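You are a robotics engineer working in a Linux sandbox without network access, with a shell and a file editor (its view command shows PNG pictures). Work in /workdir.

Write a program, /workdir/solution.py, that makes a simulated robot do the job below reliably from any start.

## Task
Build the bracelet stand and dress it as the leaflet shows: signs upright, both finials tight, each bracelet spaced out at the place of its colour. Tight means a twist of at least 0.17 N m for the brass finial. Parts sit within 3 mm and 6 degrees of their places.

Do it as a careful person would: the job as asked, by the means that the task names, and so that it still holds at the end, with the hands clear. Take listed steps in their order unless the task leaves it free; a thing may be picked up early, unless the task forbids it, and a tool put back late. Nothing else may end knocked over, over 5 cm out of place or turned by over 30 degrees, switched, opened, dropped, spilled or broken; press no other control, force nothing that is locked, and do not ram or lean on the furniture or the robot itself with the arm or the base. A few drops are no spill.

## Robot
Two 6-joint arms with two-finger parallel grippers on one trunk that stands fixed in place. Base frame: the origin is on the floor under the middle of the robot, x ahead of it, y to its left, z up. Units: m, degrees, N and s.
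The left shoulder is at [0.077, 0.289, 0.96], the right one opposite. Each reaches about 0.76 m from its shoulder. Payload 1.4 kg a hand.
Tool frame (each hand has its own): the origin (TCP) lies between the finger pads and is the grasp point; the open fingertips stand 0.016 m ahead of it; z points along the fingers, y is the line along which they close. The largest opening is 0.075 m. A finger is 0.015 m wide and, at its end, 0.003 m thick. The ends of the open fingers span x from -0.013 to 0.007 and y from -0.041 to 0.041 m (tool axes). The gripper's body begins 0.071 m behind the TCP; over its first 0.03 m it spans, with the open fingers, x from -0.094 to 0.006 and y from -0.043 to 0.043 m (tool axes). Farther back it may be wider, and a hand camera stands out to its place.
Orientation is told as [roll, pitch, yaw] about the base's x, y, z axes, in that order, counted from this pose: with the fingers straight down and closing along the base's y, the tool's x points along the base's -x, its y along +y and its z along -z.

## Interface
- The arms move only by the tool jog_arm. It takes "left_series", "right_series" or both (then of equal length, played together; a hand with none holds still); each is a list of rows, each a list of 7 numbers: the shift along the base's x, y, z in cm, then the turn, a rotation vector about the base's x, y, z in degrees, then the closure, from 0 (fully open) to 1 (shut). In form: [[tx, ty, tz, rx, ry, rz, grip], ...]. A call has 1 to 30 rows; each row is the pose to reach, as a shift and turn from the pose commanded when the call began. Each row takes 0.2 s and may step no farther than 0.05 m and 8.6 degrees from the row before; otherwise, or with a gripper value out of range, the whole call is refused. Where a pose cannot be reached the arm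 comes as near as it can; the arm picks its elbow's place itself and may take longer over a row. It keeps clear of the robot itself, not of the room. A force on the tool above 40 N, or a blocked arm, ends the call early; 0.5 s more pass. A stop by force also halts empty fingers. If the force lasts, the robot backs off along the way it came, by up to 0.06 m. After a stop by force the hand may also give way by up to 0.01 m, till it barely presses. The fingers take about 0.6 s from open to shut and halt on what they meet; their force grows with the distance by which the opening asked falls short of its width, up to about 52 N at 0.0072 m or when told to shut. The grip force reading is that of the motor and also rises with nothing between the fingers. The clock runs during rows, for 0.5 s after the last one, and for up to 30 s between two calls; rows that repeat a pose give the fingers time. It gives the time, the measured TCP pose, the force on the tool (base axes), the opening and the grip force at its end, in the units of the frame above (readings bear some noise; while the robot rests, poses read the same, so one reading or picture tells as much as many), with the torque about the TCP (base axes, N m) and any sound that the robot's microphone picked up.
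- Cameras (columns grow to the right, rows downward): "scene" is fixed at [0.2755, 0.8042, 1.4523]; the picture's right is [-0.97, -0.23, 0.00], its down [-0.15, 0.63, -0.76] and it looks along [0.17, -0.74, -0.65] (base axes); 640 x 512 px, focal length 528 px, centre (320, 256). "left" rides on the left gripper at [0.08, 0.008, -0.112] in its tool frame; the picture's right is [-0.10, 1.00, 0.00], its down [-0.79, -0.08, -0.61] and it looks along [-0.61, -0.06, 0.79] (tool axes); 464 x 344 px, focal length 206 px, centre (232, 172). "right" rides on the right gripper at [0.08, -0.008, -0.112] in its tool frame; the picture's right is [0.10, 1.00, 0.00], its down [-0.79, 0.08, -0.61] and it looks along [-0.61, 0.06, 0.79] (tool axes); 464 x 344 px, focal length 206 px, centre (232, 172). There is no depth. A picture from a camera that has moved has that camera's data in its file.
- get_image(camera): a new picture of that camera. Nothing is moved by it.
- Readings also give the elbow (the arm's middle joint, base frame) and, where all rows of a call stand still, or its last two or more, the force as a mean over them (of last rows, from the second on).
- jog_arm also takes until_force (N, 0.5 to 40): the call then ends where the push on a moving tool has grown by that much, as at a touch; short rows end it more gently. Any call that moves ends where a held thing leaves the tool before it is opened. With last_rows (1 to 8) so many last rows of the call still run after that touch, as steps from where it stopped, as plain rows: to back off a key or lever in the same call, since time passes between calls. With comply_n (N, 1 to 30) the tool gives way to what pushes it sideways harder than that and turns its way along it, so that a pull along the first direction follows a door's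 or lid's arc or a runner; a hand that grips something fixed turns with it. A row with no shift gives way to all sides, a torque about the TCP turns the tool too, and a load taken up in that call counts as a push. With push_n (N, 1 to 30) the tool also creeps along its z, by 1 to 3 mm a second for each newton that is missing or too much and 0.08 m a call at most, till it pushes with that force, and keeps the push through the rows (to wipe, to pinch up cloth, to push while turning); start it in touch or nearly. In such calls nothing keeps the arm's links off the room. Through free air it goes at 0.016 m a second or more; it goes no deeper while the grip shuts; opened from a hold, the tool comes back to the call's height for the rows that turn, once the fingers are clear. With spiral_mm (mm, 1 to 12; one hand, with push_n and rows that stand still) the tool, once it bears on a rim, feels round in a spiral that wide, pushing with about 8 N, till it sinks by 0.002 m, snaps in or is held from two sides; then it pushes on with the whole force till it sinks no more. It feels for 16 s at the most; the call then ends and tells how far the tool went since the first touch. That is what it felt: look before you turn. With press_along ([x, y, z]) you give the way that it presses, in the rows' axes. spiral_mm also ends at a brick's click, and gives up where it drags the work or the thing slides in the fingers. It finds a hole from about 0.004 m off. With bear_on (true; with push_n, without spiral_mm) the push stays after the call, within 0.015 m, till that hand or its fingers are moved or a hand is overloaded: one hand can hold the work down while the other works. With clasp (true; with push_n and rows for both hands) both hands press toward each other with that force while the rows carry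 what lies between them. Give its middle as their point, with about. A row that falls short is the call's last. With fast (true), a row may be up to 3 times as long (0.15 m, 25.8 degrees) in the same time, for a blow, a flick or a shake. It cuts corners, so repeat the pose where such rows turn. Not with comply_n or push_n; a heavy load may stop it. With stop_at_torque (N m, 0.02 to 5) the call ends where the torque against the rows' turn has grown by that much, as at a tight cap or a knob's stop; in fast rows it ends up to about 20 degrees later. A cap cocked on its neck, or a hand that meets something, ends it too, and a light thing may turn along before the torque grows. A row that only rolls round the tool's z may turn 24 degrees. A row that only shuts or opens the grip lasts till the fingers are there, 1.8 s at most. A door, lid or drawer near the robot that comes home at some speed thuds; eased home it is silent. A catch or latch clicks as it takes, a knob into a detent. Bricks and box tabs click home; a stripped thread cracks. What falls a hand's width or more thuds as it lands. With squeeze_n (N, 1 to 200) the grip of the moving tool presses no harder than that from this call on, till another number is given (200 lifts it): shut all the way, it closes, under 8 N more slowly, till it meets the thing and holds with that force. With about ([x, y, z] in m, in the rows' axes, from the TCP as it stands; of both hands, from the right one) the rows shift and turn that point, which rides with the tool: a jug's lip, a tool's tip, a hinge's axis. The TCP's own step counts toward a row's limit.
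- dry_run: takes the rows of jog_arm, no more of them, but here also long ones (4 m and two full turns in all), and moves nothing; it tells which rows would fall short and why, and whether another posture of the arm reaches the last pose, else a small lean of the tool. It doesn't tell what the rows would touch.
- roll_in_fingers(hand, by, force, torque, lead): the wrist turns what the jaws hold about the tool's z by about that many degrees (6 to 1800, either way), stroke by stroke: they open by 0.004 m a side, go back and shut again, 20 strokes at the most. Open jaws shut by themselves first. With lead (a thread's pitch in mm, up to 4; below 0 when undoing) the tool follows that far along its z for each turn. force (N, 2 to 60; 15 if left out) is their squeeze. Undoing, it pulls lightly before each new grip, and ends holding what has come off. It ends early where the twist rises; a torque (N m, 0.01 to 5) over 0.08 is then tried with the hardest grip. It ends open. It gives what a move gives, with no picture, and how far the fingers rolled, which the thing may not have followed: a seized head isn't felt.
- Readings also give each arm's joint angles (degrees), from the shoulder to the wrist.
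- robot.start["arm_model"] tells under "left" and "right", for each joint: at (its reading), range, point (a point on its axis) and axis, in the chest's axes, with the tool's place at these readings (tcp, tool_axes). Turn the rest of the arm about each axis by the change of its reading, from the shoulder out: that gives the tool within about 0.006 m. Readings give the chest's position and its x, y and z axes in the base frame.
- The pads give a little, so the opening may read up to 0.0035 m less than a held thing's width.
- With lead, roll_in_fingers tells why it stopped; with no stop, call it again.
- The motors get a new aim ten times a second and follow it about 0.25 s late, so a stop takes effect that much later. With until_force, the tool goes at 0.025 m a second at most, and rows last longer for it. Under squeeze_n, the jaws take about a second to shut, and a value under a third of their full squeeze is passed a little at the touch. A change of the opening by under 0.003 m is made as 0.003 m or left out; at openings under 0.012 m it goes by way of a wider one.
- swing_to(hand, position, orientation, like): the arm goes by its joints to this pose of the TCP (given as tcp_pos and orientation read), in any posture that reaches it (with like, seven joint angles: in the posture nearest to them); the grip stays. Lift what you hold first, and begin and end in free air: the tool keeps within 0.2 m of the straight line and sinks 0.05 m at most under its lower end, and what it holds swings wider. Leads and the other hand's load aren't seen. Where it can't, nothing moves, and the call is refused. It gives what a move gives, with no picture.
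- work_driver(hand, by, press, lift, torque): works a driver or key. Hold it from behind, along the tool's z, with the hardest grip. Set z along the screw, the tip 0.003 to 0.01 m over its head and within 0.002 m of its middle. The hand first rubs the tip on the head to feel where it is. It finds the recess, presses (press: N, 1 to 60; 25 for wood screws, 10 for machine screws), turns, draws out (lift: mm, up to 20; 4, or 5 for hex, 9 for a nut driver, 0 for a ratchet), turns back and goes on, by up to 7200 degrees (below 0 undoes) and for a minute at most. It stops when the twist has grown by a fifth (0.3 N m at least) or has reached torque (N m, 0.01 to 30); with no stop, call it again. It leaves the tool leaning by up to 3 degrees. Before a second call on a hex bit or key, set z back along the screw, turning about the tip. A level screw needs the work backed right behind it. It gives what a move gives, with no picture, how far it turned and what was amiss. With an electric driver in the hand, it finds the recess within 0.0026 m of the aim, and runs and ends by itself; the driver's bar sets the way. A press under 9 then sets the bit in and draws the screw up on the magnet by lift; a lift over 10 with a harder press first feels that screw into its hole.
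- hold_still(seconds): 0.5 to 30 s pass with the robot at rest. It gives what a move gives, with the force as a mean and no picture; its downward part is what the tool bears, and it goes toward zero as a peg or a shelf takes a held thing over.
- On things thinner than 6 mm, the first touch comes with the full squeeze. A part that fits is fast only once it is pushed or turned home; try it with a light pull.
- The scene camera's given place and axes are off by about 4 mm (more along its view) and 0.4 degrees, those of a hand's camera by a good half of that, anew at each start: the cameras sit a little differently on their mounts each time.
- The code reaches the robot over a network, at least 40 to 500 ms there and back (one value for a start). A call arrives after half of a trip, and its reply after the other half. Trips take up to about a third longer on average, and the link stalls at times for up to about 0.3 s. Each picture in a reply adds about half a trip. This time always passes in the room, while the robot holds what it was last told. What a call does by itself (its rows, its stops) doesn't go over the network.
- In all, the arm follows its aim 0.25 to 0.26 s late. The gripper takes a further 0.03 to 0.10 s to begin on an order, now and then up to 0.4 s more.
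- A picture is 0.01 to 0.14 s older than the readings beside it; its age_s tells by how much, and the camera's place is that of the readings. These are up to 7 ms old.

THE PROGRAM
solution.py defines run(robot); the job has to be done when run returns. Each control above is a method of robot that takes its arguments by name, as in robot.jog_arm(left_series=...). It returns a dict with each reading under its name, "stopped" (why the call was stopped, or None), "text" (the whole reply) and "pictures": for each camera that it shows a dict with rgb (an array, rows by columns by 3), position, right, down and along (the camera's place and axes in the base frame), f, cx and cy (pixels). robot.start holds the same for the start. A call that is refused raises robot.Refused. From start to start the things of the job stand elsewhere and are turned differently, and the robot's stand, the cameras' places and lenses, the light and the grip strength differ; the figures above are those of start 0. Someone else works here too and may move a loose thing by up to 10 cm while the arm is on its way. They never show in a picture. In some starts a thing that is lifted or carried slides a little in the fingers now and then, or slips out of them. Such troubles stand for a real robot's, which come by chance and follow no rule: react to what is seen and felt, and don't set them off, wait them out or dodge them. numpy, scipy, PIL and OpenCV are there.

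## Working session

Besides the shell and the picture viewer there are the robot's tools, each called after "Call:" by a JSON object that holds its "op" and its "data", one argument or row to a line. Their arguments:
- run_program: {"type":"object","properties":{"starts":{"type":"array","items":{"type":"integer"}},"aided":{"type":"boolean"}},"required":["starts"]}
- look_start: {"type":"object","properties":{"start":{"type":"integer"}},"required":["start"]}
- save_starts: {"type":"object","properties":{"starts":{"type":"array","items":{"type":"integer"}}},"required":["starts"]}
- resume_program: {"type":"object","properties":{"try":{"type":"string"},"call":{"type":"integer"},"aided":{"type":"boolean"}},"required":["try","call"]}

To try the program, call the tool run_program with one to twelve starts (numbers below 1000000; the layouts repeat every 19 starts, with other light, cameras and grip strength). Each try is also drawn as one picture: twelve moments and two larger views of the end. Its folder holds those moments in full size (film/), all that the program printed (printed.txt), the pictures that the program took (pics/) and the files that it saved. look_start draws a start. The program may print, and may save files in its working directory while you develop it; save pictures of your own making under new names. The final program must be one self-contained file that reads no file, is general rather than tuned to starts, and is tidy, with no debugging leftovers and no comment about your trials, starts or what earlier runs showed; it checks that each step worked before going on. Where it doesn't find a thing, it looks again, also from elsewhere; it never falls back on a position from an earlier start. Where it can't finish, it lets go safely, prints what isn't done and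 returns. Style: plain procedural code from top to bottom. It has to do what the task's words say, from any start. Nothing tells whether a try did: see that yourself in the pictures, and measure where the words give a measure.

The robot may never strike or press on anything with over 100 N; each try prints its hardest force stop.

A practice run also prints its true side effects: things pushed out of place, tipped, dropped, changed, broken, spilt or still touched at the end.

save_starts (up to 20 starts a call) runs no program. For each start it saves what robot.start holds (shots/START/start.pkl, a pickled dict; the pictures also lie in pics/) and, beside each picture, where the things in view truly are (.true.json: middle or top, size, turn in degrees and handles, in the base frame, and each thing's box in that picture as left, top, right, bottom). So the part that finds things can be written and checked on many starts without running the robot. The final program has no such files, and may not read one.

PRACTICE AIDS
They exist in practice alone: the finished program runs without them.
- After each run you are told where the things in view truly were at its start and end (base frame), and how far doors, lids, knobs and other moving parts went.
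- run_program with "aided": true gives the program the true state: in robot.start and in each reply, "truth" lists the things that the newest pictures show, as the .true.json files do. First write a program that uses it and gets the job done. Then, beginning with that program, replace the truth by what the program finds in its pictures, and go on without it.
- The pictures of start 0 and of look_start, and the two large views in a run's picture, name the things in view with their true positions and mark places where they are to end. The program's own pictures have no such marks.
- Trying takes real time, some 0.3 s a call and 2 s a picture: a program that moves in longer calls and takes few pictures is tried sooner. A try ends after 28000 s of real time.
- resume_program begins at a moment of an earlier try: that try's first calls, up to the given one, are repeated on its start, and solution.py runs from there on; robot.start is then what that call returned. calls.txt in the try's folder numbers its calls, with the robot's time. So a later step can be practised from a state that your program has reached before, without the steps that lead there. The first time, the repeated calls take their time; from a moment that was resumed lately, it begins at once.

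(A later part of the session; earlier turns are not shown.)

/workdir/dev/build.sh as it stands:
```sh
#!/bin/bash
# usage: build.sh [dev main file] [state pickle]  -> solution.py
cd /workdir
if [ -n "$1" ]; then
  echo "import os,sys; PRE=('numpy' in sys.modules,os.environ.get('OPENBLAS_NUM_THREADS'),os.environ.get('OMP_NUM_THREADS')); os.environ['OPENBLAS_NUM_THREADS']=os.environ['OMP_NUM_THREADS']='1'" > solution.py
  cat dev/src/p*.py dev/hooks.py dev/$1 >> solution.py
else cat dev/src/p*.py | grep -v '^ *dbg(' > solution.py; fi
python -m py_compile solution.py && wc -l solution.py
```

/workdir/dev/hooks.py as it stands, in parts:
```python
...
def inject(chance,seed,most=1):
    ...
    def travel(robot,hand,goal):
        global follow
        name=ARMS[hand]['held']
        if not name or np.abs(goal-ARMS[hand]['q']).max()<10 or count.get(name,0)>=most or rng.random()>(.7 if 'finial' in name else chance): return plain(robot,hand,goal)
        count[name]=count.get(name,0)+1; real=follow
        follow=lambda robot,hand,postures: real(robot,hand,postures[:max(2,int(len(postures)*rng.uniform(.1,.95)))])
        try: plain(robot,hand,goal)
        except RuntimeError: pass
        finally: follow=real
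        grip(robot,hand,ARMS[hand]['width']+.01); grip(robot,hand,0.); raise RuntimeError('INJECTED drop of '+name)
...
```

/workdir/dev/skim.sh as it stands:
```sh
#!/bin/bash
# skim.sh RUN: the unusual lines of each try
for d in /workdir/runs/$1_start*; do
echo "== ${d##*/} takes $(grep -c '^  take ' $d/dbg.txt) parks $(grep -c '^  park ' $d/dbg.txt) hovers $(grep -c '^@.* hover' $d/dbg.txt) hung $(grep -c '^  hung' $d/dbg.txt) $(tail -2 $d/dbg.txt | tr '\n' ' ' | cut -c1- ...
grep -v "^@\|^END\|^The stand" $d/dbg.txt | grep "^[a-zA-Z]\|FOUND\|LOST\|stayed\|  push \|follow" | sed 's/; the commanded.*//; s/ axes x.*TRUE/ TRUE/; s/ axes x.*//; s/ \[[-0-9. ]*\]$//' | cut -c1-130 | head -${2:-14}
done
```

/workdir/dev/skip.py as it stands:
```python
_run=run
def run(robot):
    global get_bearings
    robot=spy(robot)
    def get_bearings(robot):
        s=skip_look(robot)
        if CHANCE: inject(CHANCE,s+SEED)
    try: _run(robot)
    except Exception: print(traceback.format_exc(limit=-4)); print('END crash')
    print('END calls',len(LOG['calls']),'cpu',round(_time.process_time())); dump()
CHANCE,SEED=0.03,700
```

```bash
cd /workdir/dev; python - <<'EOF'
s=open('hooks.py').read()
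s=s.replace("""        try: plain(robot,hand,goal)
        finally""","""        try: plain(robot,hand,goal)
        except RuntimeError: pass
        finally""")
open('hooks.py','w').write(s)
EOF
grep -n -A3 "try: plain" hooks.py; cat src/pa_base.py
```

```text
98:        try: plain(robot,hand,goal)
99-        except RuntimeError: pass
100-        finally: follow=real
101-        grip(robot,hand,ARMS[hand]['width']+.01); grip(robot,hand,0.); raise RuntimeError('INJECTED drop of '+name)


# ---------------------------------------------------------------- sliding the base to face the robot

BASE_HALF = np.array([0.104, 0.102])
# The base is held by the wall between a socket and its rear or front face.
BASE_GRASPS = [grasp for x, width in ((90.25, 27.5), (-72.25, 63.5)) for yaw in (90, -90)
               for grasp in pinches(shift(x=x / 1000) @ spin(z=yaw), 0, -7, (-30, -15, 0, 15, 30), width)]
BASE_DRAG, BASE_GYRATION = 5.5, 0.15
# The stretches of x in which the base is stood: near for building on it, far for signs that are held with much tilt.
NEAR, FAR = (0.36, 0.41), (0.465, 0.5)


def on_plan(rows):
    """Poses of the base for rows of x, y and yaw."""
    rows = np.asarray(rows, float)
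    return pose(rot(rows[..., 2:] * UP), rows * [1, 1, 0] + (TABLE_Z + 0.028) * UP)


def plan_of(T):
    return np.r_[T[:2, 3], yaw_of(T)]


def slide_rows(corners, step):
    """Rows of x, y and yaw that pass through these corners, about a step apart."""
    legs = [np.linspace(a, b, int(np.linalg.norm((b - a) * [1, 1, 0.002]) / step) + 2)[1:] for a, b in zip(corners, corners[1:])]
    return np.vstack([corners[0], *legs])


def sweep_room(rows, points):
    """The least distance of each point from the base on its way."""
    over = np.abs(put(inv(on_plan(rows)), points)[..., :2]) - BASE_HALF
    return (np.linalg.norm(np.maximum(over, 0), axis=-1) + np.minimum(over.max(-1), 0)).min(0)


def places_in(stretch):
    """Plan rows at which the base stands in a stretch, facing the robot and well on the table."""
    return [np.array([max(x, TABLE[0, 0] + 0.112), y, 0]) for x in np.linspace(*stretch, 6) for y in np.linspace(-0.06, 0.06, 13)]


def stands_in(stretch):
    misses = np.abs(np.array(places_in(stretch)) - plan_of(THINGS["base"]["pose"]))
    return (misses < [0.02, 0.015, 5]).all(1).any()


def plan_slide(stretch):
    """A way for the base into a stretch: a shift, a turn and a shift. Gives its rows and the parts that lie in that way."""
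    start = plan_of(THINGS["base"]["pose"])
    names = [name for name in THINGS if name not in built() + ["trunk"]]
    outlines = [put(THINGS[name]["pose"], SHAPES[THINGS[name]["kind"]]["edges"][:, :3]) for name in names]
    outlines = [points[np.argsort(points[:, 2] > TABLE_Z + 0.05, kind="stable")[:80]] for points in outlines]
    firsts, points = np.cumsum([0] + [len(points) for points in outlines[:-1]]), np.vstack(outlines)
    kinds = np.array([THINGS[name]["kind"] for name in names])
    movable = np.isin(kinds, ["bar", "collar", "finial", "bracelet"])
    asked = np.minimum(np.minimum.reduceat(sweep_room([start], points), firsts) - 0.002, 0.012)
    lack = lambda rows: np.maximum(asked - np.minimum.reduceat(sweep_room(rows, points), firsts), 0)
    price = lambda rows: np.where(movable, lack(rows) > 0.004, lack(rows) * np.where(kinds == "tray", 150, 400)).sum() + 0.01 * len(rows)
    awkward = lambda row: 40 * max(row[0] - stretch[0] - 0.01, 0) + 300 * row[1] ** 2 + np.hypot(*(row - start)[:2])
    goal = min(places_in(stretch), key=lambda row: price([row]) + awkward(row))
    pivots = [start[:2]] + [goal[:2] + [x, y] for x in np.arange(0, 0.15, 0.015) for y in np.arange(-0.06, 0.08, 0.015)]
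    ways = [[start, np.r_[pivot, start[2]], np.r_[pivot, 0], goal] for pivot in pivots]
    ways = ways if abs(start[2]) > 15 else [[start, goal], [start, np.r_[start[0], goal[1:]], goal]]
    rows = slide_rows(min(ways, key=lambda corners: price(slide_rows(corners, 0.025))), 0.005)
    dbg("slide", start, goal, {n: round(1000 * v) for n, v in zip(names, lack(rows)) if v > 0})
    trays = [name for name, hit in zip(names, (kinds == "tray") & (lack(rows) > 0.009)) if hit and not THINGS[name]["tried"]]
    return rows, [name for name, hit in zip(names, movable & (lack(rows) > 0.004)) if hit] + trays


def best_stroke(rows):
    """The (hand, grasp) that takes the base farthest along these rows, and for how many rows."""
    strokes = []
    for hand in SIDE:
        for g, (G, width, price) in enumerate(BASE_GRASPS):
            tools = on_plan(rows) @ G
            q, above = joints_for(hand, tools), joints_for(hand, moved(tools, LIFT))
            costs = np.maximum(strain(q), strain(above))
            count = np.argmin(np.r_[costs < 1.5, False])
            count = np.argmin(np.r_[arm_room(hand, q[:count], width + 0.016, built()) > 0.008, False])
            if count > 1 and arm_room(hand, q[0], width + 0.016, ["base"]) > 0.003:
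                merit = count - 15 * (costs[:count].mean() + price) - 3 * THINGS["base"]["tried"].count((hand, g))
                strokes.append((merit, (hand, g), count))
    if not strokes:
        raise RuntimeError("no hold on the base")
    return max(strokes)[1:]


def drag_wrenches(rows):
    """The force and torque that keep the base sliding along these rows."""
    twists = unit(np.gradient(rows, axis=0) * [1, 1, np.radians(BASE_GYRATION)]) * BASE_DRAG
    return twists @ np.array([[1, 0, 0, 0, 0, 0], [0, 1, 0, 0, 0, 0], [0, 0, 0, 0, 0, BASE_GYRATION]])


def see_base(robot, hand):
    """Fit the base anew from where the hand is; if it isn't there, it counts as lost."""
    T, merit = track("base", THINGS["base"]["pose"], [glance(robot, hand, "base")], [4, 4, 1, 0.3, 0.3, 2])
    dbg("base", (plan_of(T) - plan_of(THINGS["base"]["pose"])) * [1000, 1000, 1], round(merit, 2))
    if merit < 0.5:
        THINGS["base"]["state"] = "guessed"
        raise RuntimeError("it isn't where it was")
    relocate("base", on_plan(plan_of(T)), "loose")
    return T


def stroke_base(robot, rows):
    """Take the base by a wall and slide it along as many of these rows as one hand can."""
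    (hand, g), count = best_stroke(rows)
    (G, width, _), arm, base = BASE_GRASPS[g], ARMS[hand], THINGS["base"]
    base["tried"].append((hand, g))
    approach(robot, hand, width + 0.016, moved(base["pose"] @ G, LIFT))
    B = see_base(robot, hand)
    glide(robot, hand, moved(B @ G, 0.012 * UP))
    glide(robot, hand, moved(B @ G, -0.002 * UP), 0.006)
    dbg("at", err(hand, B @ G), hand, width, count, len(rows))
    grip(robot, hand, 0.0)
    dbg("width", arm["width"], width)
    if abs(arm["width"] - width) > 0.004:
        base["state"] = "guessed"
        grip(robot, hand, width + 0.016)
        glide(robot, hand, moved(B @ G, LIFT))
        raise RuntimeError("its wall isn't between the fingers")
    arm["held"], arm["hold"], base["state"] = "base", inv(tool_of(hand)) @ B, "held"
    path = rows[:count] + (plan_of(B) - rows[0]) * [1, 1, 0] * np.linspace(1, 0, count)[:, None]
    level = B @ inv(on_plan(plan_of(B)))
    for part in np.array_split(np.arange(count), count // 12 + 1):
        press(robot, hand, level @ on_plan(path[part]), drag_wrenches(path)[part] + 2 * DOWNWARD)
        dbg("lag", off(held_pose(hand), level @ on_plan(path[part[-1]])))
    let_go(robot, hand, on_plan(plan_of(held_pose(hand))), LIFT, 0.014, "loose")
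    see_base(robot, hand)


def any_fitting(name):
    """All the grasps by which a thing is fitted, as stations."""
    return {key: (0, None, None, grasp) for key, grasp in grasps_of(name, True).items()}


def shove_tray(robot, name, rows):
    """Push a tray just out of the base's way, once and by less than a thing may be out of place, and see where it then is."""
    tray = THINGS[name]
    outline = put(tray["pose"], SHAPES["tray"]["edges"][:, :3])
    steps = [length * way for length in (0.015, 0.025, 0.035) for way in (tray["pose"] @ turns(2, 90))[:, :3, 0]]
    gain = lambda step: min(sweep_room(rows, outline + step).min(), 0.007) - sweep_room(rows, outline).min()
    plans = [(-gain(step), *plan[1:], step) for step in steps if gain(step) > 0.003 and is_clear_way(name, step)
             for plan in sorted(plan_push(name, step), key=lambda plan: plan[0])]
    tray["tried"].append(None)
    try:
        if plans:
            push(robot, name, *min(plans, key=lambda plan: plan[0])[1:])
            if views := close_views(robot, name, tray["pose"], 2):
                dbg("tray", off(track("tray", tray["pose"], views, [5, 5, 0.3, 0.1, 0.1, 4], trust=0.02)[0], tray["pose"]))
                relocate(name, track("tray", tray["pose"], views, [5, 5, 0.3, 0.1, 0.1, 4], trust=0.02)[0], "loose")
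    finally:
        tray["state"] = "loose"


def put_aside(robot, name, rows):
    if THINGS[name]["kind"] == "tray":
        shove_tray(robot, name, rows)
    else:
        park(robot, name, any_fitting(name), rows)


def is_too_near(name, rows):
    """Whether a part stands where bracelets pass onto the lower bar, or no hand could get at it beside the built stand."""
    P = THINGS[name]["pose"]
    points = put(inv(on_plan(rows[0])) @ P, SHAPES[THINGS[name]["kind"]]["edges"][:, :3])
    blocks = (np.abs(points - [-0.03, 0, 0.072]) < [0.042, 0.175, 0.046]).all(1).any()
    return blocks or sweep_room(rows, P[None, :3, 3]) < 0.15 and not stations_later(name, P, grasps_of(name), rows)


def clear_round(robot):
    """Move away the parts that would be too near once the bars are on."""
    rows = [plan_of(THINGS["base"]["pose"])]
    for name in [name for name, thing in THINGS.items() if thing["kind"] in ("bracelet", "finial", "bar") and name not in built()]:
        for _ in range(4):
            try:
                recover(robot)
                if not holding() and not is_too_near(name, rows):
                    break
                put_aside(robot, ARMS[holding()]["held"] if holding() else name, rows)
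            except mishaps(robot) as trouble:
                print(f"{name}: {trouble}")


def place_base(robot, stretch):
    """Slide the base into a stretch and turn its front to the robot, after clearing its way."""
    for _ in range(20):
        try:
            recover(robot)
            if stands_in(stretch) and not holding():
                return
            dbg("MARK", "face")
            rows, in_the_way = plan_slide(stretch)
            for name in [ARMS[holding()]["held"]] if holding() else in_the_way:
                if is_all_known():
                    put_aside(robot, name, rows[::-4][::-1])
            if is_all_known() and not holding():
                stroke_base(robot, rows)
        except mishaps(robot) as trouble:
            print(f"base: {trouble}")
    raise LookupError("the base didn't slide into place")
```

```bash
cd /workdir/dev; ./build.sh skip.py
```

```text
2979 solution.py
```

Call:
{"op": "run_program", "data": {
  "starts": [0,2,3,5,7,8,10,12]
}}

```text
start 0: the program ran to its end; ended at 2062 s after 746 calls; force stops 0; side effects: none; picture: runs/072_start0/film.png
truly, at the start (base frame, m): weighted stand base middle [0.494, -0.024, 0.754], turned -90.0 degrees; short oak post middle [0.605, 0.15, 0.809], turned -90.0 degrees; square brass collar middle [0.349, 0.079, 0.744], turned -104.0 degrees; velvet bar middle [0.489, 0.331, 0.763], turned 101.0 degrees; tall oak post middle [0.605, 0.21, 0.852], turned -90.0 degrees; square brass collar middle [0.734, 0.279, 0.744], turned -11.0 degrees; velvet bar middle [0.502, -0.278, 0.763], turned 101.0 degrees; sign plate middle [0.61, -0.295, 0.773], turned -90.0 degrees; sign plate middle [0.65, -0.295, 0.773], turned -90.0 degrees; sign plate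 middle [0.57, -0.295, 0.773], turned -90.0 degrees; wide laced bracelet middle [0.398, -0.386, 0.778], turned -87.0 degrees; wide laced bracelet middle [0.307, 0.161, 0.75], turned 171.0 degrees; wide laced bracelet middle [0.385, 0.274, 0.778], turned -90.0 degrees; wide laced bracelet middle [0.377, -0.189, 0.75], turned -69.0 degrees; wide laced bracelet middle [0.385, 0.226, 0.778], turned -90.0 degrees; wide laced bracelet middle [0.375, 0.412, 0.75], turned 70.0 degrees
truly, at the end (base frame, m): weighted stand base middle [0.411, 0.001, 0.754], turned -90.0 degrees; short oak post middle [0.381, 0.001, 0.809], turned 180.0 degrees; square brass collar middle [0.381, 0.001, 0.772], turned 180.0 degrees; velvet bar middle [0.38, 0.001, 0.84], turned 90.0 degrees; tall oak post middle [0.477, 0.001, 0.852], turned -91.0 degrees; square brass collar middle [0.477, 0.001, 0.772], turned -90.0 degrees; velvet bar middle [0.477, 0.001, 0.925], turned -89.0 degrees; sign plate middle [0.325, 0.066, 0.773], turned -90.0 degrees; sign plate middle [0.325, 0.0, 0.773], turned -90.0 degrees; sign plate middle [0.325, -0.064, 0.773], turned -90.0 degrees; wide laced bracelet middle [0.398, -0.386, 0.778], turned -87.0 degrees; wide laced bracelet middle [0.307, 0.161, 0.75], turned 171.0 degrees; wide laced bracelet middle [0.385, 0.274, 0.778], turned -90.0 degrees; wide laced bracelet middle [0.377, -0.189, 0.75], turned -69.0 degrees; wide laced bracelet middle [0.385, 0.226, 0.778], turned -90.0 degrees; wide laced bracelet middle [0.375, 0.412, 0.75], turned 70.0 degrees
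Not done: finial, yellow bracelet, teal bracelet, purple bracelet, orange bracelet, white bracelet, red bracelet, blue bracelet, green bracelet
END calls 746 cpu 221

start 2: the program ran to its end; ended at 2869 s after 1176 calls; force stops 0; side effects: none; picture: runs/072_start2/film.png
truly, at the start (base frame, m): weighted stand base middle [0.457, -0.031, 0.754], turned 83.0 degrees; short oak post middle [0.505, 0.2, 0.809], turned -90.0 degrees; square brass collar middle [0.694, 0.235, 0.744], turned -108.0 degrees; velvet bar middle [0.627, 0.359, 0.763], turned -171.0 degrees; tall oak post middle [0.505, 0.26, 0.852], turned -90.0 degrees; square brass collar middle [0.547, 0.467, 0.744], turned -67.0 degrees; velvet bar middle [0.402, -0.306, 0.763], turned -90.0 degrees; sign plate middle [0.51, -0.245, 0.773], turned -90.0 degrees; sign plate middle [0.55, -0.245, 0.773], turned -90.0 degrees; sign plate middle [0.47, -0.245, 0.773], turned -90.0 degrees; wide laced bracelet middle [0.346, -0.324, 0.772], turned 0.0 degrees; wide laced bracelet middle [0.337, 0.153, 0.75], turned -175.0 degrees; wide laced bracelet middle [0.377, 0.34, 0.778], turned -86.0 degrees; wide laced bracelet middle [0.26, -0.148, 0.75], turned 33.0 degrees; wide laced bracelet middle [0.242, 0.155, 0.75], turned 82.0 degrees; wide laced bracelet middle [0.24, 0.404, 0.75], turned 161.0 degrees
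truly, at the end (base frame, m): weighted stand base middle [0.377, 0.002, 0.754], turned -90.0 degrees; short oak post middle [0.347, 0.002, 0.809], turned -89.0 degrees; square brass collar middle [0.443, 0.002, 0.772], turned 180.0 degrees; velvet bar middle [0.347, 0.002, 0.84], turned 90.0 degrees; tall oak post middle [0.443, 0.002, 0.852], turned -91.0 degrees; square brass collar middle [0.347, 0.002, 0.772], turned 179.0 degrees; velvet bar middle [0.443, 0.002, 0.925], turned 90.0 degrees; sign plate middle [0.291, 0.066, 0.773], turned -90.0 degrees; sign plate middle [0.291, 0.001, 0.773], turned -90.0 degrees; sign plate middle [0.291, -0.063, 0.773], turned -90.0 degrees; wide laced bracelet middle [0.347, 0.091, 0.833], turned 90.0 degrees; wide laced bracelet middle [0.346, 0.048, 0.833], turned 91.0 degrees; wide laced bracelet middle [0.348, -0.043, 0.833], turned 90.0 degrees; wide laced bracelet middle [0.347, -0.087, 0.833], turned -90.0 degrees; wide laced bracelet middle [0.445, 0.092, 0.918], turned 91.0 degrees; wide laced bracelet middle [0.444, 0.049, 0.918], turned 90.0 degrees
The stand is built and dressed.
END calls 1176 cpu 160

start 3: the program ran to its end; ended at 3354 s after 1230 calls; force stops 0; side effects: none; picture: runs/072_start3/film.png
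truly, at the start (base frame, m): weighted stand base middle [0.553, 0.125, 0.754], turned 0.0 degrees; short oak post middle [0.605, 0.35, 0.809], turned -90.0 degrees; square brass collar middle [0.724, 0.613, 0.744], turned 103.0 degrees; velvet bar middle [0.424, 0.28, 0.763], turned 0.0 degrees; tall oak post middle [0.605, 0.41, 0.852], turned -90.0 degrees; square brass collar middle [0.652, 0.275, 0.744], turned 32.0 degrees; velvet bar middle [0.492, -0.127, 0.763], turned -91.0 degrees; sign plate middle [0.61, -0.095, 0.773], turned -90.0 degrees; sign plate middle [0.65, -0.095, 0.773], turned -90.0 degrees; sign plate middle [0.57, -0.095, 0.773], turned -90.0 degrees; wide laced bracelet middle [0.385, -0.174, 0.778], turned -90.0 degrees; wide laced bracelet middle [0.362, 0.362, 0.778], turned -92.0 degrees; wide laced bracelet middle [0.537, 0.439, 0.772], turned 26.0 degrees; wide laced bracelet middle [0.355, 0.064, 0.75], turned 12.0 degrees; wide laced bracelet middle [0.363, 0.409, 0.778], turned -92.0 degrees; wide laced bracelet middle [0.438, 0.598, 0.75], turned 164.0 degrees
truly, at the end (base frame, m): weighted stand base middle [0.406, 0.062, 0.754], turned -90.0 degrees; velvet bar middle [0.377, 0.062, 0.84], turned -90.0 degrees; tall oak post middle [0.472, 0.062, 0.852], turned -91.0 degrees; square brass collar middle [0.473, 0.063, 0.772], turned -90.0 degrees; velvet bar middle [0.473, 0.062, 0.925], turned -91.0 degrees; wide laced bracelet middle [0.376, 0.153, 0.833], turned -89.0 degrees; wide laced bracelet middle [0.376, 0.107, 0.833], turned -90.0 degrees; wide laced bracelet middle [0.378, 0.018, 0.833], turned -88.0 degrees; wide laced bracelet middle [0.379, -0.027, 0.833], turned 90.0 degrees; wide laced bracelet middle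 [0.475, 0.152, 0.918], turned 90.0 degrees; wide laced bracelet middle [0.474, 0.107, 0.918], turned 91.0 degrees; wide laced bracelet middle [0.474, 0.018, 0.918], turned -91.0 degrees; wide laced bracelet middle [0.472, -0.027, 0.918], turned -89.0 degrees; brass finial middle [0.376, 0.062, 0.873], turned -115.0 degrees; brass finial middle [0.473, 0.062, 0.958], turned -24.0 degrees; bangle tray middle [0.364, 0.433, 0.748], turned -92.0 degrees
The stand is built and dressed.
END calls 1230 cpu 217

start 5: the program ran to its end; ended at 2778 s after 1042 calls; force stops 0; side effects: none; picture: runs/072_start5/film.png
truly, at the start (base frame, m): weighted stand base middle [0.41, 0.049, 0.754], turned 122.0 degrees; short oak post middle [0.505, 0.25, 0.809], turned -90.0 degrees; square brass collar middle [0.649, 0.455, 0.744], turned -122.0 degrees; velvet bar middle [0.367, 0.341, 0.763], turned -87.0 degrees; tall oak post middle [0.505, 0.31, 0.852], turned -90.0 degrees; square brass collar middle [0.435, 0.439, 0.744], turned -6.0 degrees; velvet bar middle [0.399, -0.253, 0.763], turned -88.0 degrees; sign plate middle [0.51, -0.195, 0.773], turned -90.0 degrees; sign plate middle [0.55, -0.195, 0.773], turned -90.0 degrees; sign plate middle [0.47, -0.195, 0.773], turned -90.0 degrees; wide laced bracelet middle [0.291, -0.278, 0.778], turned -90.0 degrees; wide laced bracelet middle [0.258, 0.242, 0.778], turned -88.0 degrees; wide laced bracelet middle [0.254, 0.338, 0.778], turned -88.0 degrees; wide laced bracelet middle [0.291, -0.182, 0.778], turned -90.0 degrees; wide laced bracelet middle [0.256, 0.29, 0.778], turned -88.0 degrees; wide laced bracelet middle [0.307, 0.541, 0.75], turned -140.0 degrees
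truly, at the end (base frame, m): weighted stand base middle [0.373, 0.007, 0.754], turned -90.0 degrees; short oak post middle [0.343, 0.007, 0.809], turned -89.0 degrees; square brass collar middle [0.439, 0.006, 0.772], turned 89.0 degrees; velvet bar middle [0.438, 0.006, 0.925], turned 90.0 degrees; tall oak post middle [0.439, 0.007, 0.852], turned -90.0 degrees; square brass collar middle [0.343, 0.007, 0.772], turned -91.0 degrees; velvet bar middle [0.343, 0.007, 0.84], turned -91.0 degrees; sign plate middle [0.287, 0.071, 0.773], turned -90.0 degrees; sign plate middle [0.287, 0.006, 0.773], turned -90.0 degrees; sign plate middle [0.286, -0.058, 0.773], turned -90.0 degrees; wide laced bracelet middle [0.847, -0.246, 0.774], turned -112.0 degrees; wide laced bracelet middle [0.345, 0.052, 0.833], turned -89.0 degrees; wide laced bracelet middle [0.342, -0.038, 0.833], turned 90.0 degrees; wide laced bracelet middle [0.341, -0.084, 0.833], turned -90.0 degrees; wide laced bracelet middle [0.256, 0.29, 0.778], turned -88.0 degrees; wide laced bracelet middle [0.307, 0.541, 0.75], turned -140.0 degrees
Not done: orange bracelet, white bracelet, red bracelet, blue bracelet, green bracelet
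END calls 1042 cpu 212

start 7: the program ran to its end; ended at 3117 s after 1192 calls; force stops 0; side effects: none; picture: runs/072_start7/film.png
truly, at the start (base frame, m): weighted stand base middle [0.466, -0.029, 0.754], turned -92.0 degrees; short oak post middle [0.505, 0.2, 0.809], turned -90.0 degrees; square brass collar middle [0.447, 0.148, 0.744], turned -124.0 degrees; velvet bar middle [0.6, 0.371, 0.763], turned -103.0 degrees; tall oak post middle [0.505, 0.26, 0.852], turned -90.0 degrees; square brass collar middle [0.354, 0.451, 0.744], turned 31.0 degrees; velvet bar middle [0.488, -0.464, 0.763], turned -91.0 degrees; sign plate middle [0.51, -0.245, 0.773], turned -90.0 degrees; sign plate middle [0.55, -0.245, 0.773], turned -90.0 degrees; sign plate middle [0.47, -0.245, 0.773], turned -90.0 degrees; wide laced bracelet middle [0.255, -0.328, 0.778], turned -89.0 degrees; wide laced bracelet middle [0.264, 0.056, 0.75], turned -77.0 degrees; wide laced bracelet middle [0.35, 0.253, 0.778], turned -100.0 degrees; wide laced bracelet middle [0.291, -0.128, 0.75], turned -93.0 degrees; wide laced bracelet middle [0.342, 0.206, 0.778], turned -100.0 degrees; wide laced bracelet middle [0.359, 0.3, 0.778], turned -100.0 degrees
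truly, at the end (base frame, m): weighted stand base middle [0.369, -0.002, 0.754], turned -90.0 degrees; velvet bar middle [0.435, -0.002, 0.925], turned 90.0 degrees; tall oak post middle [0.435, -0.002, 0.852], turned -92.0 degrees; square brass collar middle [0.435, -0.002, 0.772], turned 0.0 degrees; velvet bar middle [0.339, -0.002, 0.84], turned 90.0 degrees; sign plate middle [0.283, 0.061, 0.773], turned -90.0 degrees; sign plate middle [0.283, -0.003, 0.773], turned -90.0 degrees; sign plate middle [0.284, -0.067, 0.773], turned -90.0 degrees; wide laced bracelet middle [0.341, 0.087, 0.833], turned -90.0 degrees; wide laced bracelet middle [0.339, 0.043, 0.833], turned 90.0 degrees; wide laced bracelet middle [0.34, -0.045, 0.833], turned -90.0 degrees; wide laced bracelet middle [0.338, -0.091, 0.833], turned 90.0 degrees; wide laced bracelet middle [0.437, 0.088, 0.918], turned 90.0 degrees; wide laced bracelet middle [0.436, 0.043, 0.918], turned 90.0 degrees; wide laced bracelet middle [0.435, -0.048, 0.918], turned -90.0 degrees; wide laced bracelet middle [0.434, -0.092, 0.918], turned 91.0 degrees
The stand is built and dressed.
END calls 1192 cpu 180

start 8: the program ran to its end; ended at 2845 s after 977 calls; force stops 0; side effects: none; picture: runs/072_start8/film.png
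truly, at the start (base frame, m): weighted stand base middle [0.493, 0.034, 0.754], turned 89.0 degrees; short oak post middle [0.555, 0.25, 0.809], turned -90.0 degrees; square brass collar middle [0.521, 0.557, 0.744], turned 116.0 degrees; velvet bar middle [0.456, 0.333, 0.763], turned 90.0 degrees; tall oak post middle [0.555, 0.31, 0.852], turned -90.0 degrees; square brass collar middle [0.655, 0.244, 0.744], turned 64.0 degrees; velvet bar middle [0.458, -0.223, 0.763], turned -94.0 degrees; sign plate middle [0.56, -0.195, 0.773], turned -90.0 degrees; sign plate middle [0.6, -0.195, 0.773], turned -90.0 degrees; sign plate middle [0.52, -0.195, 0.773], turned -90.0 degrees; wide laced bracelet middle [0.31, -0.247, 0.778], turned -84.0 degrees; wide laced bracelet middle [0.357, 0.21, 0.75], turned 46.0 degrees; wide laced bracelet middle [0.335, 0.374, 0.778], turned -90.0 degrees; wide laced bracelet middle [0.314, 0.018, 0.75], turned 37.0 degrees; wide laced bracelet middle [0.245, 0.267, 0.75], turned 171.0 degrees; wide laced bracelet middle [0.263, 0.455, 0.75], turned 171.0 degrees
truly, at the end (base frame, m): weighted stand base middle [0.371, -0.003, 0.754], turned -90.0 degrees; short oak post middle [0.341, -0.003, 0.809], turned -90.0 degrees; square brass collar middle [0.341, -0.003, 0.772], turned 0.0 degrees; velvet bar middle [0.341, -0.002, 0.84], turned -90.0 degrees; tall oak post middle [0.438, -0.002, 0.852], turned -91.0 degrees; square brass collar middle [0.438, -0.002, 0.772], turned 0.0 degrees; velvet bar middle [0.437, -0.002, 0.925], turned -91.0 degrees; sign plate middle [0.286, 0.061, 0.773], turned -90.0 degrees; sign plate middle [0.285, -0.003, 0.773], turned -90.0 degrees; sign plate middle [0.286, -0.067, 0.773],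 turned -89.0 degrees; wide laced bracelet middle [0.31, -0.247, 0.778], turned -84.0 degrees; wide laced bracelet middle [0.357, 0.21, 0.75], turned 46.0 degrees; wide laced bracelet middle [0.335, 0.374, 0.778], turned -90.0 degrees; wide laced bracelet middle [0.442, -0.302, 0.75], turned -84.0 degrees; wide laced bracelet middle [0.245, 0.267, 0.75], turned 171.0 degrees; wide laced bracelet middle [0.263, 0.455, 0.75], turned 171.0 degrees
Not done: finial, yellow bracelet, teal bracelet, purple bracelet, orange bracelet, white bracelet, red bracelet, blue bracelet, green bracelet
END calls 977 cpu 338

start 10: the program ran to its end; ended at 3476 s after 1259 calls; force stops 0; side effects: none; picture: runs/072_start10/film.png
truly, at the start (base frame, m): weighted stand base middle [0.475, -0.05, 0.754], turned -90.0 degrees; short oak post middle [0.555, 0.15, 0.809], turned -90.0 degrees; square brass collar middle [0.472, 0.117, 0.744], turned -2.0 degrees; velvet bar middle [0.649, 0.014, 0.763], turned 81.0 degrees; tall oak post middle [0.555, 0.21, 0.852], turned -90.0 degrees; square brass collar middle [0.443, 0.45, 0.744], turned -141.0 degrees; velvet bar middle [0.455, -0.321, 0.763], turned -97.0 degrees; sign plate middle [0.56, -0.295, 0.773], turned -90.0 degrees; sign plate middle [0.6, -0.295, 0.773], turned -90.0 degrees; sign plate middle [0.52, -0.295, 0.773], turned -90.0 degrees; wide laced bracelet middle [0.347, -0.405, 0.778], turned -84.0 degrees; wide laced bracelet middle [0.305, 0.091, 0.75], turned 88.0 degrees; wide laced bracelet middle [0.429, 0.305, 0.75], turned -20.0 degrees; wide laced bracelet middle [0.305, -0.187, 0.75], turned -149.0 degrees; wide laced bracelet middle [0.474, 0.201, 0.772], turned -149.0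 degrees; wide laced bracelet middle [0.311, 0.331, 0.778], turned -90.0 degrees
truly, at the end (base frame, m): weighted stand base middle [0.455, -0.045, 0.754], turned -100.0 degrees; short oak post middle [0.426, -0.04, 0.809], turned -100.0 degrees; velvet bar middle [0.52, -0.057, 0.925], turned 81.0 degrees; tall oak post middle [0.52, -0.056, 0.852], turned 171.0 degrees; square brass collar middle [0.426, -0.04, 0.772], turned 170.0 degrees; velvet bar middle [0.426, -0.04, 0.84], turned -100.0 degrees; sign plate middle [0.381, 0.032, 0.773], turned -100.0 degrees; sign plate middle [0.37, -0.031, 0.773], turned -99.0 degrees; sign plate middle [0.359, -0.094, 0.773], turned -100.0 degrees; wide laced bracelet middle [0.442, 0.047, 0.833], turned 80.0 degrees; wide laced bracelet middle [0.433, 0.004, 0.833], turned 80.0 degrees; wide laced bracelet middle [0.42, -0.084, 0.833], turned 80.0 degrees; wide laced bracelet middle [0.412, -0.131, 0.833], turned -100.0 degrees; wide laced bracelet middle [0.536, 0.03, 0.918], turned 80.0 degrees; wide laced bracelet middle [0.528, -0.014, 0.918], turned -99.0 degrees; wide laced bracelet middle [0.515, -0.1, 0.918], turned -100.0 degrees
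The stand is built and dressed.
END calls 1259 cpu 241

start 12: the program ran to its end; ended at 2978 s after 1067 calls; force stops 0; side effects: none; picture: runs/072_start12/film.png
truly, at the start (base frame, m): weighted stand base middle [0.446, 0.121, 0.754], turned -178.0 degrees; short oak post middle [0.605, 0.3, 0.809], turned -90.0 degrees; square brass collar middle [0.756, 0.316, 0.744], turned 127.0 degrees; velvet bar middle [0.553, 0.404, 0.763], turned -92.0 degrees; tall oak post middle [0.605, 0.36, 0.852], turned -90.0 degrees; square brass collar middle [0.63, 0.508, 0.744], turned -39.0 degrees; velvet bar middle [0.483, -0.177, 0.763], turned -93.0 degrees; sign plate middle [0.61, -0.145, 0.773], turned -90.0 degrees; sign plate middle [0.65, -0.145, 0.773], turned -90.0 degrees; sign plate middle [0.57, -0.145, 0.773], turned -90.0 degrees; wide laced bracelet middle [0.387, -0.228, 0.778], turned -96.0 degrees; wide laced bracelet middle [0.357, 0.321, 0.772], turned 176.0 degrees; wide laced bracelet middle [0.44, 0.426, 0.778], turned -84.0 degrees; wide laced bracelet middle [0.325, -0.049, 0.75], turned -89.0 degrees; wide laced bracelet middle [0.445, 0.378, 0.778], turned -84.0 degrees; wide laced bracelet middle [0.383, 0.568, 0.75], turned -82.0 degrees
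truly, at the end (base frame, m): weighted stand base middle [0.409, 0.06, 0.754], turned -89.0 degrees; square brass collar middle [0.475, 0.062, 0.772], turned 1.0 degrees; velvet bar middle [0.475, 0.061, 0.925], turned 90.0 degrees; tall oak post middle [0.475, 0.062, 0.852], turned -89.0 degrees; square brass collar middle [0.379, 0.06, 0.772], turned -179.0 degrees; velvet bar middle [0.379, 0.06, 0.84], turned -90.0 degrees; sign plate middle [0.321, 0.122, 0.773], turned -89.0 degrees; sign plate middle [0.323, 0.058, 0.773], turned -89.0 degrees; sign plate middle [0.324, -0.005, 0.773], turned -89.0 degrees; wide laced bracelet middle [0.38, 0.151, 0.833], turned 91.0 degrees; wide laced bracelet middle [0.379, 0.106, 0.833], turned 91.0 degrees; wide laced bracelet middle [0.381, 0.017, 0.833], turned 91.0 degrees; wide laced bracelet middle [0.38, -0.031, 0.833], turned -90.0 degrees; wide laced bracelet middle [0.476, 0.152, 0.918], turned 92.0 degrees; wide laced bracelet middle [0.474, 0.107, 0.918], turned 90.0 degrees; wide laced bracelet middle [0.475, 0.017, 0.918], turned -88.0 degrees
The stand is built and dressed.
END calls 1067 cpu 144
```

```bash
cd /workdir/dev; ./skim.sh 072 26
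```

```text
== 072_start0 takes 13 parks 1 hovers 13 hung 0 Not done: finial, yellow bracelet, teal bracelet, purple bra
finial: the right arm was stopped: stopped in row 6 (right hand): the held thing left the tool
  LOST finial 1
  FOUND finial 1 upright
finial: the left arm was stopped: stopped in row 12 (left hand): the held thing left the tool
finial: INJECTED drop of finial 2
  LOST finial 2
  FOUND finial 2 upturned
finial: the finial 2 is out of reach
  stayed finial 2 [1.0 -1.2 -0.1 0.0 -0.0 0.1] 0.6425
finial: the finial 2 is out of reach
  stayed finial 2 [-0.6 0.0 0.0 -0.0 -0.0 0.1] 0.6673
finial: the finial 2 is out of reach
  stayed finial 2 [-0.2 1.0 0.3 -0.0 -0.0 0.1] 0.6508
finial: the finial 2 is out of reach
  stayed finial 2 [-0.3 -0.3 -0.0 -0.0 -0.0 0.2] 0.6543
finial: the finial 2 is out of reach
  stayed finial 2 [0.6 0.1 0.1 -0.0 -0.0 0.1] 0.6648
finial: the finial 2 is out of reach
  stayed finial 2 [0.0 -0.7 -0.1 -0.0 -0.0 0.1] 0.6837
finial: the finial 2 is out of reach
  stayed finial 2 [-0.3 0.1 0.0 -0.0 -0.0 0.0] 0.636
  FOUND finial 2 upturned
finial: the finial 2 is out of reach
  stayed finial 2 [0.1 -0.5 -0.1 0.0 -0.0 -0.1] 0.6758
  FOUND finial 2 lying
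finial: the finial 2 is out of reach
== 072_start10 takes 31 parks 5 hovers 24 hung 26 The stand is built and dressed. END calls 1259 cpu 241 
short post: INJECTED drop of short post
  LOST short post
  FOUND short post standing
  push short post left [0.446 -0.020] [0.126 -0.034 0.000]
  FOUND short post leaning
short post: the short post is out of reach
  stayed short post [-4.6 -0.5 -0.1 -0.0 -0.0 2.9] 0.07527
  FOUND short post lying
short post: the base isn't where it was
  stayed base [-3.3 -1.4 -0.1 0.0 0.0 -4.5] 0.05733
  FOUND base upright
bar: INJECTED drop of bar 2
  LOST bar 2
  FOUND bar 2 upright
finial: INJECTED drop of finial 1
  LOST finial 1
  FOUND finial 1 upright
finial: INJECTED drop of finial 2
  LOST finial 2
  FOUND finial 2 upright
  push finial 2 right [0.566 -0.169] [0.043 0.025 0.000]
  FOUND finial 2 upright
red bracelet: INJECTED drop of red bracelet
  LOST red bracelet
  FOUND red bracelet lying
== 072_start12 takes 25 parks 2 hovers 23 hung 17 The stand is built and dressed. END calls 1067 cpu 144 
  push collar 1 left [0.757 0.316] [-0.050 0.000 0.000]
  FOUND collar 1 upright
  push collar 2 left [0.630 0.509] [-0.021 0.077 0.000]
  FOUND collar 2 upright
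  stayed bar 2 [0.7 0.1 0.2 -0.0 0.0 0.5] -0.1339
  FOUND bar 2 upright
finial: INJECTED drop of finial 2
  FOUND finial 2 upright
finial: INJECTED drop of finial 1
  LOST finial 1
  FOUND finial 1 upright
finial: the left arm was stopped: stopped in row 5 (left hand): the held thing left the tool
orange bracelet: INJECTED drop of orange bracelet
  LOST orange bracelet
  FOUND orange bracelet lying
== 072_start2 takes 33 parks 3 hovers 23 hung 43 The stand is built and dressed. END calls 1176 cpu 160 
finial: INJECTED drop of finial 1
  LOST finial 1
  FOUND finial 1 upright
finial: INJECTED drop of finial 2
  LOST finial 2
  FOUND finial 2 upright
  stayed purple bracelet [-0.1 0.6 0.0 0.0 0.0 0.8] 0.05393
  FOUND purple bracelet upright
  stayed red bracelet [0.7 -1.4 0.3 -0.0 -0.0 0.0] 0.5365
== 072_start3 takes 34 parks 5 hovers 22 hung 25 The stand is built and dressed. END calls 1230 cpu 217 
  stayed tall post [-0.4 1.4 0.1 0.0 -0.1 -1.1] 0.6924
  push collar 2 left [0.729 0.610] [-0.040 -0.069 0.000]
  FOUND collar 2 upright
finial: INJECTED drop of finial 1
  LOST finial 1
  FOUND finial 1 upturned
  FOUND finial 1 leaning
  stayed finial 1 [0.6 1.6 -0.2 0.0 0.0 0.8] 0.5027
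  stayed finial 1 [0.6 0.3 -0.2 0.0 0.0 0.3] 0.5019
  stayed finial 1 [-0.2 0.9 -0.2 0.0 -0.0 0.3] 0.4203
  stayed finial 1 [0.0 0.3 -0.0 -0.0 0.0 -0.3] 0.4254
  FOUND finial 1 leaning
== 072_start5 takes 27 parks 5 hovers 22 hung 14 Not done: orange bracelet, white bracelet, red bracelet, blu
finial: INJECTED drop of finial 1
  LOST finial 1
  FOUND finial 1 upright
finial: INJECTED drop of finial 2
  LOST finial 2
  FOUND finial 2 upturned
  FOUND finial 2 leaning
  FOUND finial 2 leaning
  stayed finial 2 [-1.3 -2.6 0.0 -0.0 0.0 -0.0] 0.4825
  stayed finial 2 [-1.1 3.1 -0.2 -0.0 -0.0 -0.5] 0.4616
  FOUND finial 2 leaning
  stayed finial 2 [4.3 5.5 0.1 -0.0 -0.0 -0.1] 0.4361
  FOUND finial 2 lying
orange bracelet: INJECTED drop of orange bracelet
  LOST orange bracelet
the orange bracelet is nowhere to be seen
Not done: orange bracelet, white bracelet, red bracelet, blue bracelet, green bracelet
== 072_start7 takes 30 parks 3 hovers 23 hung 27 The stand is built and dressed. END calls 1192 cpu 180 
finial: INJECTED drop of finial 1
  LOST finial 1
  FOUND finial 1 leaning
  stayed finial 1 [-10.0 -5.9 0.0 0.0 -0.0 0.2] 0.3787
  FOUND finial 1 leaning
  stayed finial 1 [0.2 -0.6 -0.0 -0.0 0.0 0.1] 0.4943
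  stayed finial 1 [0.1 -3.8 0.0 -0.0 -0.0 -0.2] 0.5386
  stayed finial 1 [2.1 -5.2 0.1 0.0 0.0 0.1] 0.5098
  FOUND finial 1 leaning
== 072_start8 takes 13 parks 2 hovers 11 hung 0 Not done: finial, yellow bracelet, teal bracelet, purple bra
finial: INJECTED drop of finial 1
  LOST finial 1
  FOUND finial 1 lying
finial: the finial 1 is out of reach
  FOUND finial 1 caught
finial: the finial 1 is out of reach
  FOUND finial 1 lying
finial: the finial 1 is out of reach
  FOUND finial 1 leaning
finial: the finial 1 is out of reach
  FOUND finial 1 leaning
finial: the finial 1 is out of reach
the finial 1 is nowhere to be seen
Not done: finial, yellow bracelet, teal bracelet, purple bracelet, orange bracelet, white bracelet, red bracelet, blue bracelet, g
```

```bash
cd /workdir; for s in 3 5 7; do echo "=== $s"; sed -n '/LOST finial/,/tighten/p' runs/072_start$s/dbg.txt | grep -v "^   \.\.\|catch\|base \[\|mate \[\|ways\|turn " | cut -c1-140 | head -$((s==3?62:44)); done
```

```text
=== 3
  LOST finial 1 [0.556 -0.253 0.959]
     fits leaning 0.77 leaning 0.76 leaning 0.74 upturned 0.74
  candidate finial 1 0.7397 upturned [0.481 -0.252 0.751] -> 0.7436 upturned [0.482 -0.252 0.751]
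  FOUND finial 1 upturned [0.482 -0.252 0.751] axes x [-0.997 -0.082 -0.000] z [0.000 -0.000 -1.000]
  take finial 2 ('right', 7) [0.476 -0.342 0.751] tool z [0.053 0.641 -0.766]
  seen [-1.3 1.6 0.2 0.0 0.0 -0.0] 0.5398
  seen [-0.2 0.6 0.3 0.0 0.0 -0.0] 0.5871
  at [-0.6 0.6 -0.7 -0.0 0.0 -0.0]
  width 0.0236 0.024
  hold [-0.2 -0.0 -0.8 -0.0 0.1 -0.0] 0.517 0.2543 0.0236
@ 25 hover finial call 375 shot 84 cpu 54
  hold [0.0 -0.0 0.0 0.0 -0.0 -0.0] 0.554 0.554 0.0236
     .. [2.8 -1.2 -2.2] [10.9 -11.9 0.4]
     .. [9.5 8.4 -1.7] [10.9 -11.3 -0.0]
     .. [10.8 10.7 -3.9] [11.3 -0.5 -0.0]
     .. [7.2 4.0 -5.1] [0.112 -0.893 -0.010]
  sunk [0.7 6.0 5.0 1.2 -0.8 0.2]
  tighten left [30.0 -10.0 -50.0 -90.0]
=== 5
  LOST finial 1 [0.472 -0.348 0.805]
     fits leaning 0.64 leaning 0.63 upright 0.63 leaning 0.63
  candidate finial 1 0.6693 upright [0.464 -0.350 0.751] -> 0.6259 upright [0.463 -0.350 0.751]
  FOUND finial 1 upright [0.463 -0.350 0.751] axes x [0.977 -0.212 -0.000] z [0.000 0.000 1.000]
  take finial 2 ('right', 5) [0.479 -0.447 0.751] tool z [0.330 -0.089 -0.940]
  seen [-0.6 0.1 -0.0 0.0 -0.0 -0.0] 0.6007
  seen [0.1 0.7 -0.1 -0.0 -0.0 -0.0] 0.5977
  at [0.4 -0.3 -0.2 0.1 0.0 -0.3]
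  width 0.0238 0.024
  hold [0.0 0.0 0.0 0.0 0.0 0.0] 0.592 0.592 0.0238
finial: INJECTED drop of finial 2
@ 26 step finial call 330 shot 66 cpu 33
  LOST finial 2 [0.459 -0.029 0.974]
     fits upturned 0.63 leaning 0.63 upturned 0.63 leaning 0.62
  candidate finial 2 0.6018 upturned [0.541 -0.036 0.751] -> 0.6315 upturned [0.541 -0.037 0.751]
  FOUND finial 2 upturned [0.541 -0.037 0.751] axes x [-0.997 -0.081 0.000] z [-0.000 0.000 -1.000]
  park finial 2 right 21 None [0.397 -0.425]
  take finial 2 ('right', 21) [0.541 -0.037 0.751] tool z [-0.046 0.572 -0.819]
  seen [-0.2 -1.2 -0.0 0.0 -0.0 -0.0] 0.6423
  seen [-0.2 -0.3 0.1 -0.0 0.0 -0.0] 0.6045
  at [1.4 0.1 -3.1 -0.0 0.0 -0.1]
  width 0.024 0.024
  hold [1.1 -0.1 -0.2 -0.0 -0.3 -0.0] 0.5008 0.3046 0.024
  hold [0.0 0.0 -0.0 0.0 0.0 -0.0] 0.5808 0.5808 0.024
  down [-0.4 1.2 -3.5 0.4 0.1 -0.1]
@ 27 step finial call 364 shot 76 cpu 78
     fits leaning 0.61 leaning 0.59 leaning 0.58 upright 0.53
  candidate finial 2 0.5614 upright [0.395 -0.420 0.751] -> 0.6056 leaning [0.394 -0.419 0.754]
  FOUND finial 2 leaning [0.394 -0.419 0.754] axes x [0.960 -0.276 -0.037] z [-0.017 -0.190 0.982]
  take finial 2 ('right', 6) [0.394 -0.419 0.754] tool z [0.134 -0.313 -0.940]
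  seen [0.1 -1.2 0.1 0.0 0.0 -0.0] 0.6055
  seen [0.5 0.6 -0.1 0.0 0.0 0.0] 0.5388
  at [-0.0 -0.3 0.4 -0.2 0.0 -0.0]
  width 0.024 0.024
  hold [-0.0 0.0 0.0 0.0 -0.0 0.0] 0.5093 0.5093 0.024
@ 28 hover finial call 387 shot 85 cpu 84
  hold [-0.0 0.0 0.0 0.0 0.0 0.0] 0.6126 0.6126 0.024
     .. [4.7 -1.3 0.6] [10.8 -12.4 0.4]
     .. [10.1 8.4 0.9] [11.3 -11.4 -0.0]
     .. [12.5 9.7 1.7] [11.1 -1.1 0.2]
     .. [5.6 6.8 0.9] [0.8 -1.2 0.4]
  hold [-0.0 0.0 0.0 0.0 0.0 0.0] 0.5137 0.5137 0.024
  pull [-0.4 -1.9 9.9 -0.4 0.4 -0.2] 0.735 0.1628
@ 29 hover finial call 399 shot 88 cpu 85
=== 7
  LOST finial 1 [0.4 -0.1 1.0]
     fits leaning 0.43 leaning 0.37 upright 0.35 leaning 0.35
  candidate finial 1 0.4217 upright [0.349 -0.017 0.779] -> 0.01248 upturned [0.356 -0.024 0.779]
     fits leaning 0.46 leaning 0.42 upright 0.40 leaning 0.39
  candidate finial 1 0.3674 lying [0.443 -0.020 0.780] -> 0 lying [0.443 -0.020 0.780]
     fits leaning 0.59 leaning 0.58 leaning 0.54 upright 0.50
  candidate finial 1 0.5163 upright [0.440 -0.274 0.751] -> 0.5854 leaning [0.437 -0.277 0.756]
  FOUND finial 1 leaning [0.437 -0.277 0.756] axes x [0.370 -0.909 0.190] z [-0.460 -0.002 0.888]
  take finial 2 ('right', 6) [0.355 -0.456 0.751] tool z [-0.018 -0.500 -0.866]
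  seen [-1.3 0.2 0.1 -0.0 0.0 0.0] 0.6455
  seen [0.3 0.9 0.0 -0.0 0.0 -0.0] 0.6974
  at [-0.7 0.2 -0.1 -0.1 0.1 0.1]
  width 0.0238 0.024
  hold [-0.0 0.0 0.0 0.0 0.0 0.0] 0.7113 0.7113 0.0238
@ 24 hover finial call 388 shot 95 cpu 53
  hold [0.0 0.0 0.0 0.0 -0.0 0.0] 0.705 0.705 0.0238
     .. [2.2 -0.3 -1.9] [11.1 -11.8 0.6]
     .. [11.1 9.5 -3.3] [10.9 -11.4 0.1]
     .. [10.0 10.6 -3.3] [11.1 0.0 -0.1]
     .. [4.4 4.2 -4.6] [0.555 -0.711 -0.053]
  sunk [-1.5 3.4 5.3 1.0 -0.5 -0.2]
  tighten right [100.0 60.0 20.0 -20.0]
```

```bash
cd /workdir; for s in 0 8; do echo "=== $s"; grep -A9 "INJECTED drop of finial" runs/072_start$s/dbg.txt | cut -c1-140; done; grep -A30 "INJECTED drop of orange" runs/072_start5/dbg.txt | cut -c1-140
```

```text
=== 0
finial: INJECTED drop of finial 2
@ 27 step finial call 486 shot 76 cpu 32
  LOST finial 2 [0.492 -0.057 0.983]
     fits upturned 0.67 leaning 0.67 leaning 0.67 lying 0.60
  candidate finial 2 0.6475 upturned [0.528 -0.070 0.751] -> 0.6732 upturned [0.527 -0.070 0.751]
  FOUND finial 2 upturned [0.527 -0.070 0.751] axes x [-0.983 -0.186 0.000] z [-0.000 -0.000 -1.000]
finial: the finial 2 is out of reach
@ 28 step finial call 496 shot 80 cpu 46
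  stayed finial 2 [1.0 -1.2 -0.1 0.0 -0.0 0.1] 0.6425
finial: the finial 2 is out of reach
=== 8
finial: INJECTED drop of finial 1
@ 26 step finial call 467 shot 71 cpu 34
  LOST finial 1 [0.355 0.005 0.953]
     fits leaning 0.48 lying 0.43 leaning 0.43 leaning 0.40
  candidate finial 1 0.3997 lying [0.323 0.097 0.780] -> 0.4275 lying [0.325 0.099 0.780]
     fits leaning 0.36 leaning 0.32 leaning 0.31 upright 0.30
  candidate finial 1 0.305 upright [0.354 0.004 0.779] -> 0 upright [0.354 0.004 0.779]
     fits leaning 0.32 leaning 0.23 leaning 0.22 upturned 0.22
  candidate finial 1 0.2219 upright [0.451 0.004 0.779] -> 0.1392 upright [0.457 -0.013 0.779]
     fits leaning 0.47 leaning 0.44 upright 0.41 upright 0.41
orange bracelet: INJECTED drop of orange bracelet
@ 50 step orange bracelet call 952 shot 192 cpu 176
  LOST orange bracelet [0.361 -0.034 0.988]
     fits leaning 0.67 upright 0.25 leaning 0.24 leaning 0.23
  candidate orange bracelet 0.3012 caught [0.342 -0.109 0.833] -> -0.09949 lying [0.326 -0.090 0.778]
     fits leaning 0.31 leaning 0.29 upright 0.26 leaning 0.23
  candidate orange bracelet 0.2769 upright [0.366 -0.082 0.796] -> -0.3117 lying [0.355 -0.070 0.778]
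     fits leaning 0.34 leaning 0.32 upright 0.31 lying 0.30
  candidate orange bracelet 0.2757 lying [0.231 0.013 0.750] -> -0.1433 upright [0.210 0.024 0.774]
     fits leaning 0.39 leaning 0.36 leaning 0.36 lying 0.33
  candidate orange bracelet 0.3518 lying [0.220 0.012 0.750] -> -0.115 lying [0.227 0.009 0.750]
     fits leaning 0.37 leaning 0.33 leaning 0.29 lying 0.27
  candidate orange bracelet 0.3157 upright [0.203 0.066 0.772] -> -0.1829 lying [0.215 0.063 0.750]
     fits leaning 0.37 leaning 0.34 leaning 0.34 lying 0.30
  candidate orange bracelet 0.2995 upright [0.202 0.079 0.772] -> -0.154 lying [0.213 0.069 0.750]
     fits leaning 0.36 leaning 0.34 leaning 0.32 upright 0.29
  candidate orange bracelet 0.3 leaning [0.200 0.092 0.760] -> -0.1639 upright [0.211 0.106 0.779]
     fits leaning 0.36 upright 0.33 leaning 0.31 leaning 0.30
  candidate orange bracelet 0.3 leaning [0.200 0.144 0.760] -> -0.1173 upright [0.200 0.132 0.775]
the orange bracelet is nowhere to be seen
Not done: orange bracelet, white bracelet, red bracelet, blue bracelet, green bracelet
END calls 1042 cpu 212
```

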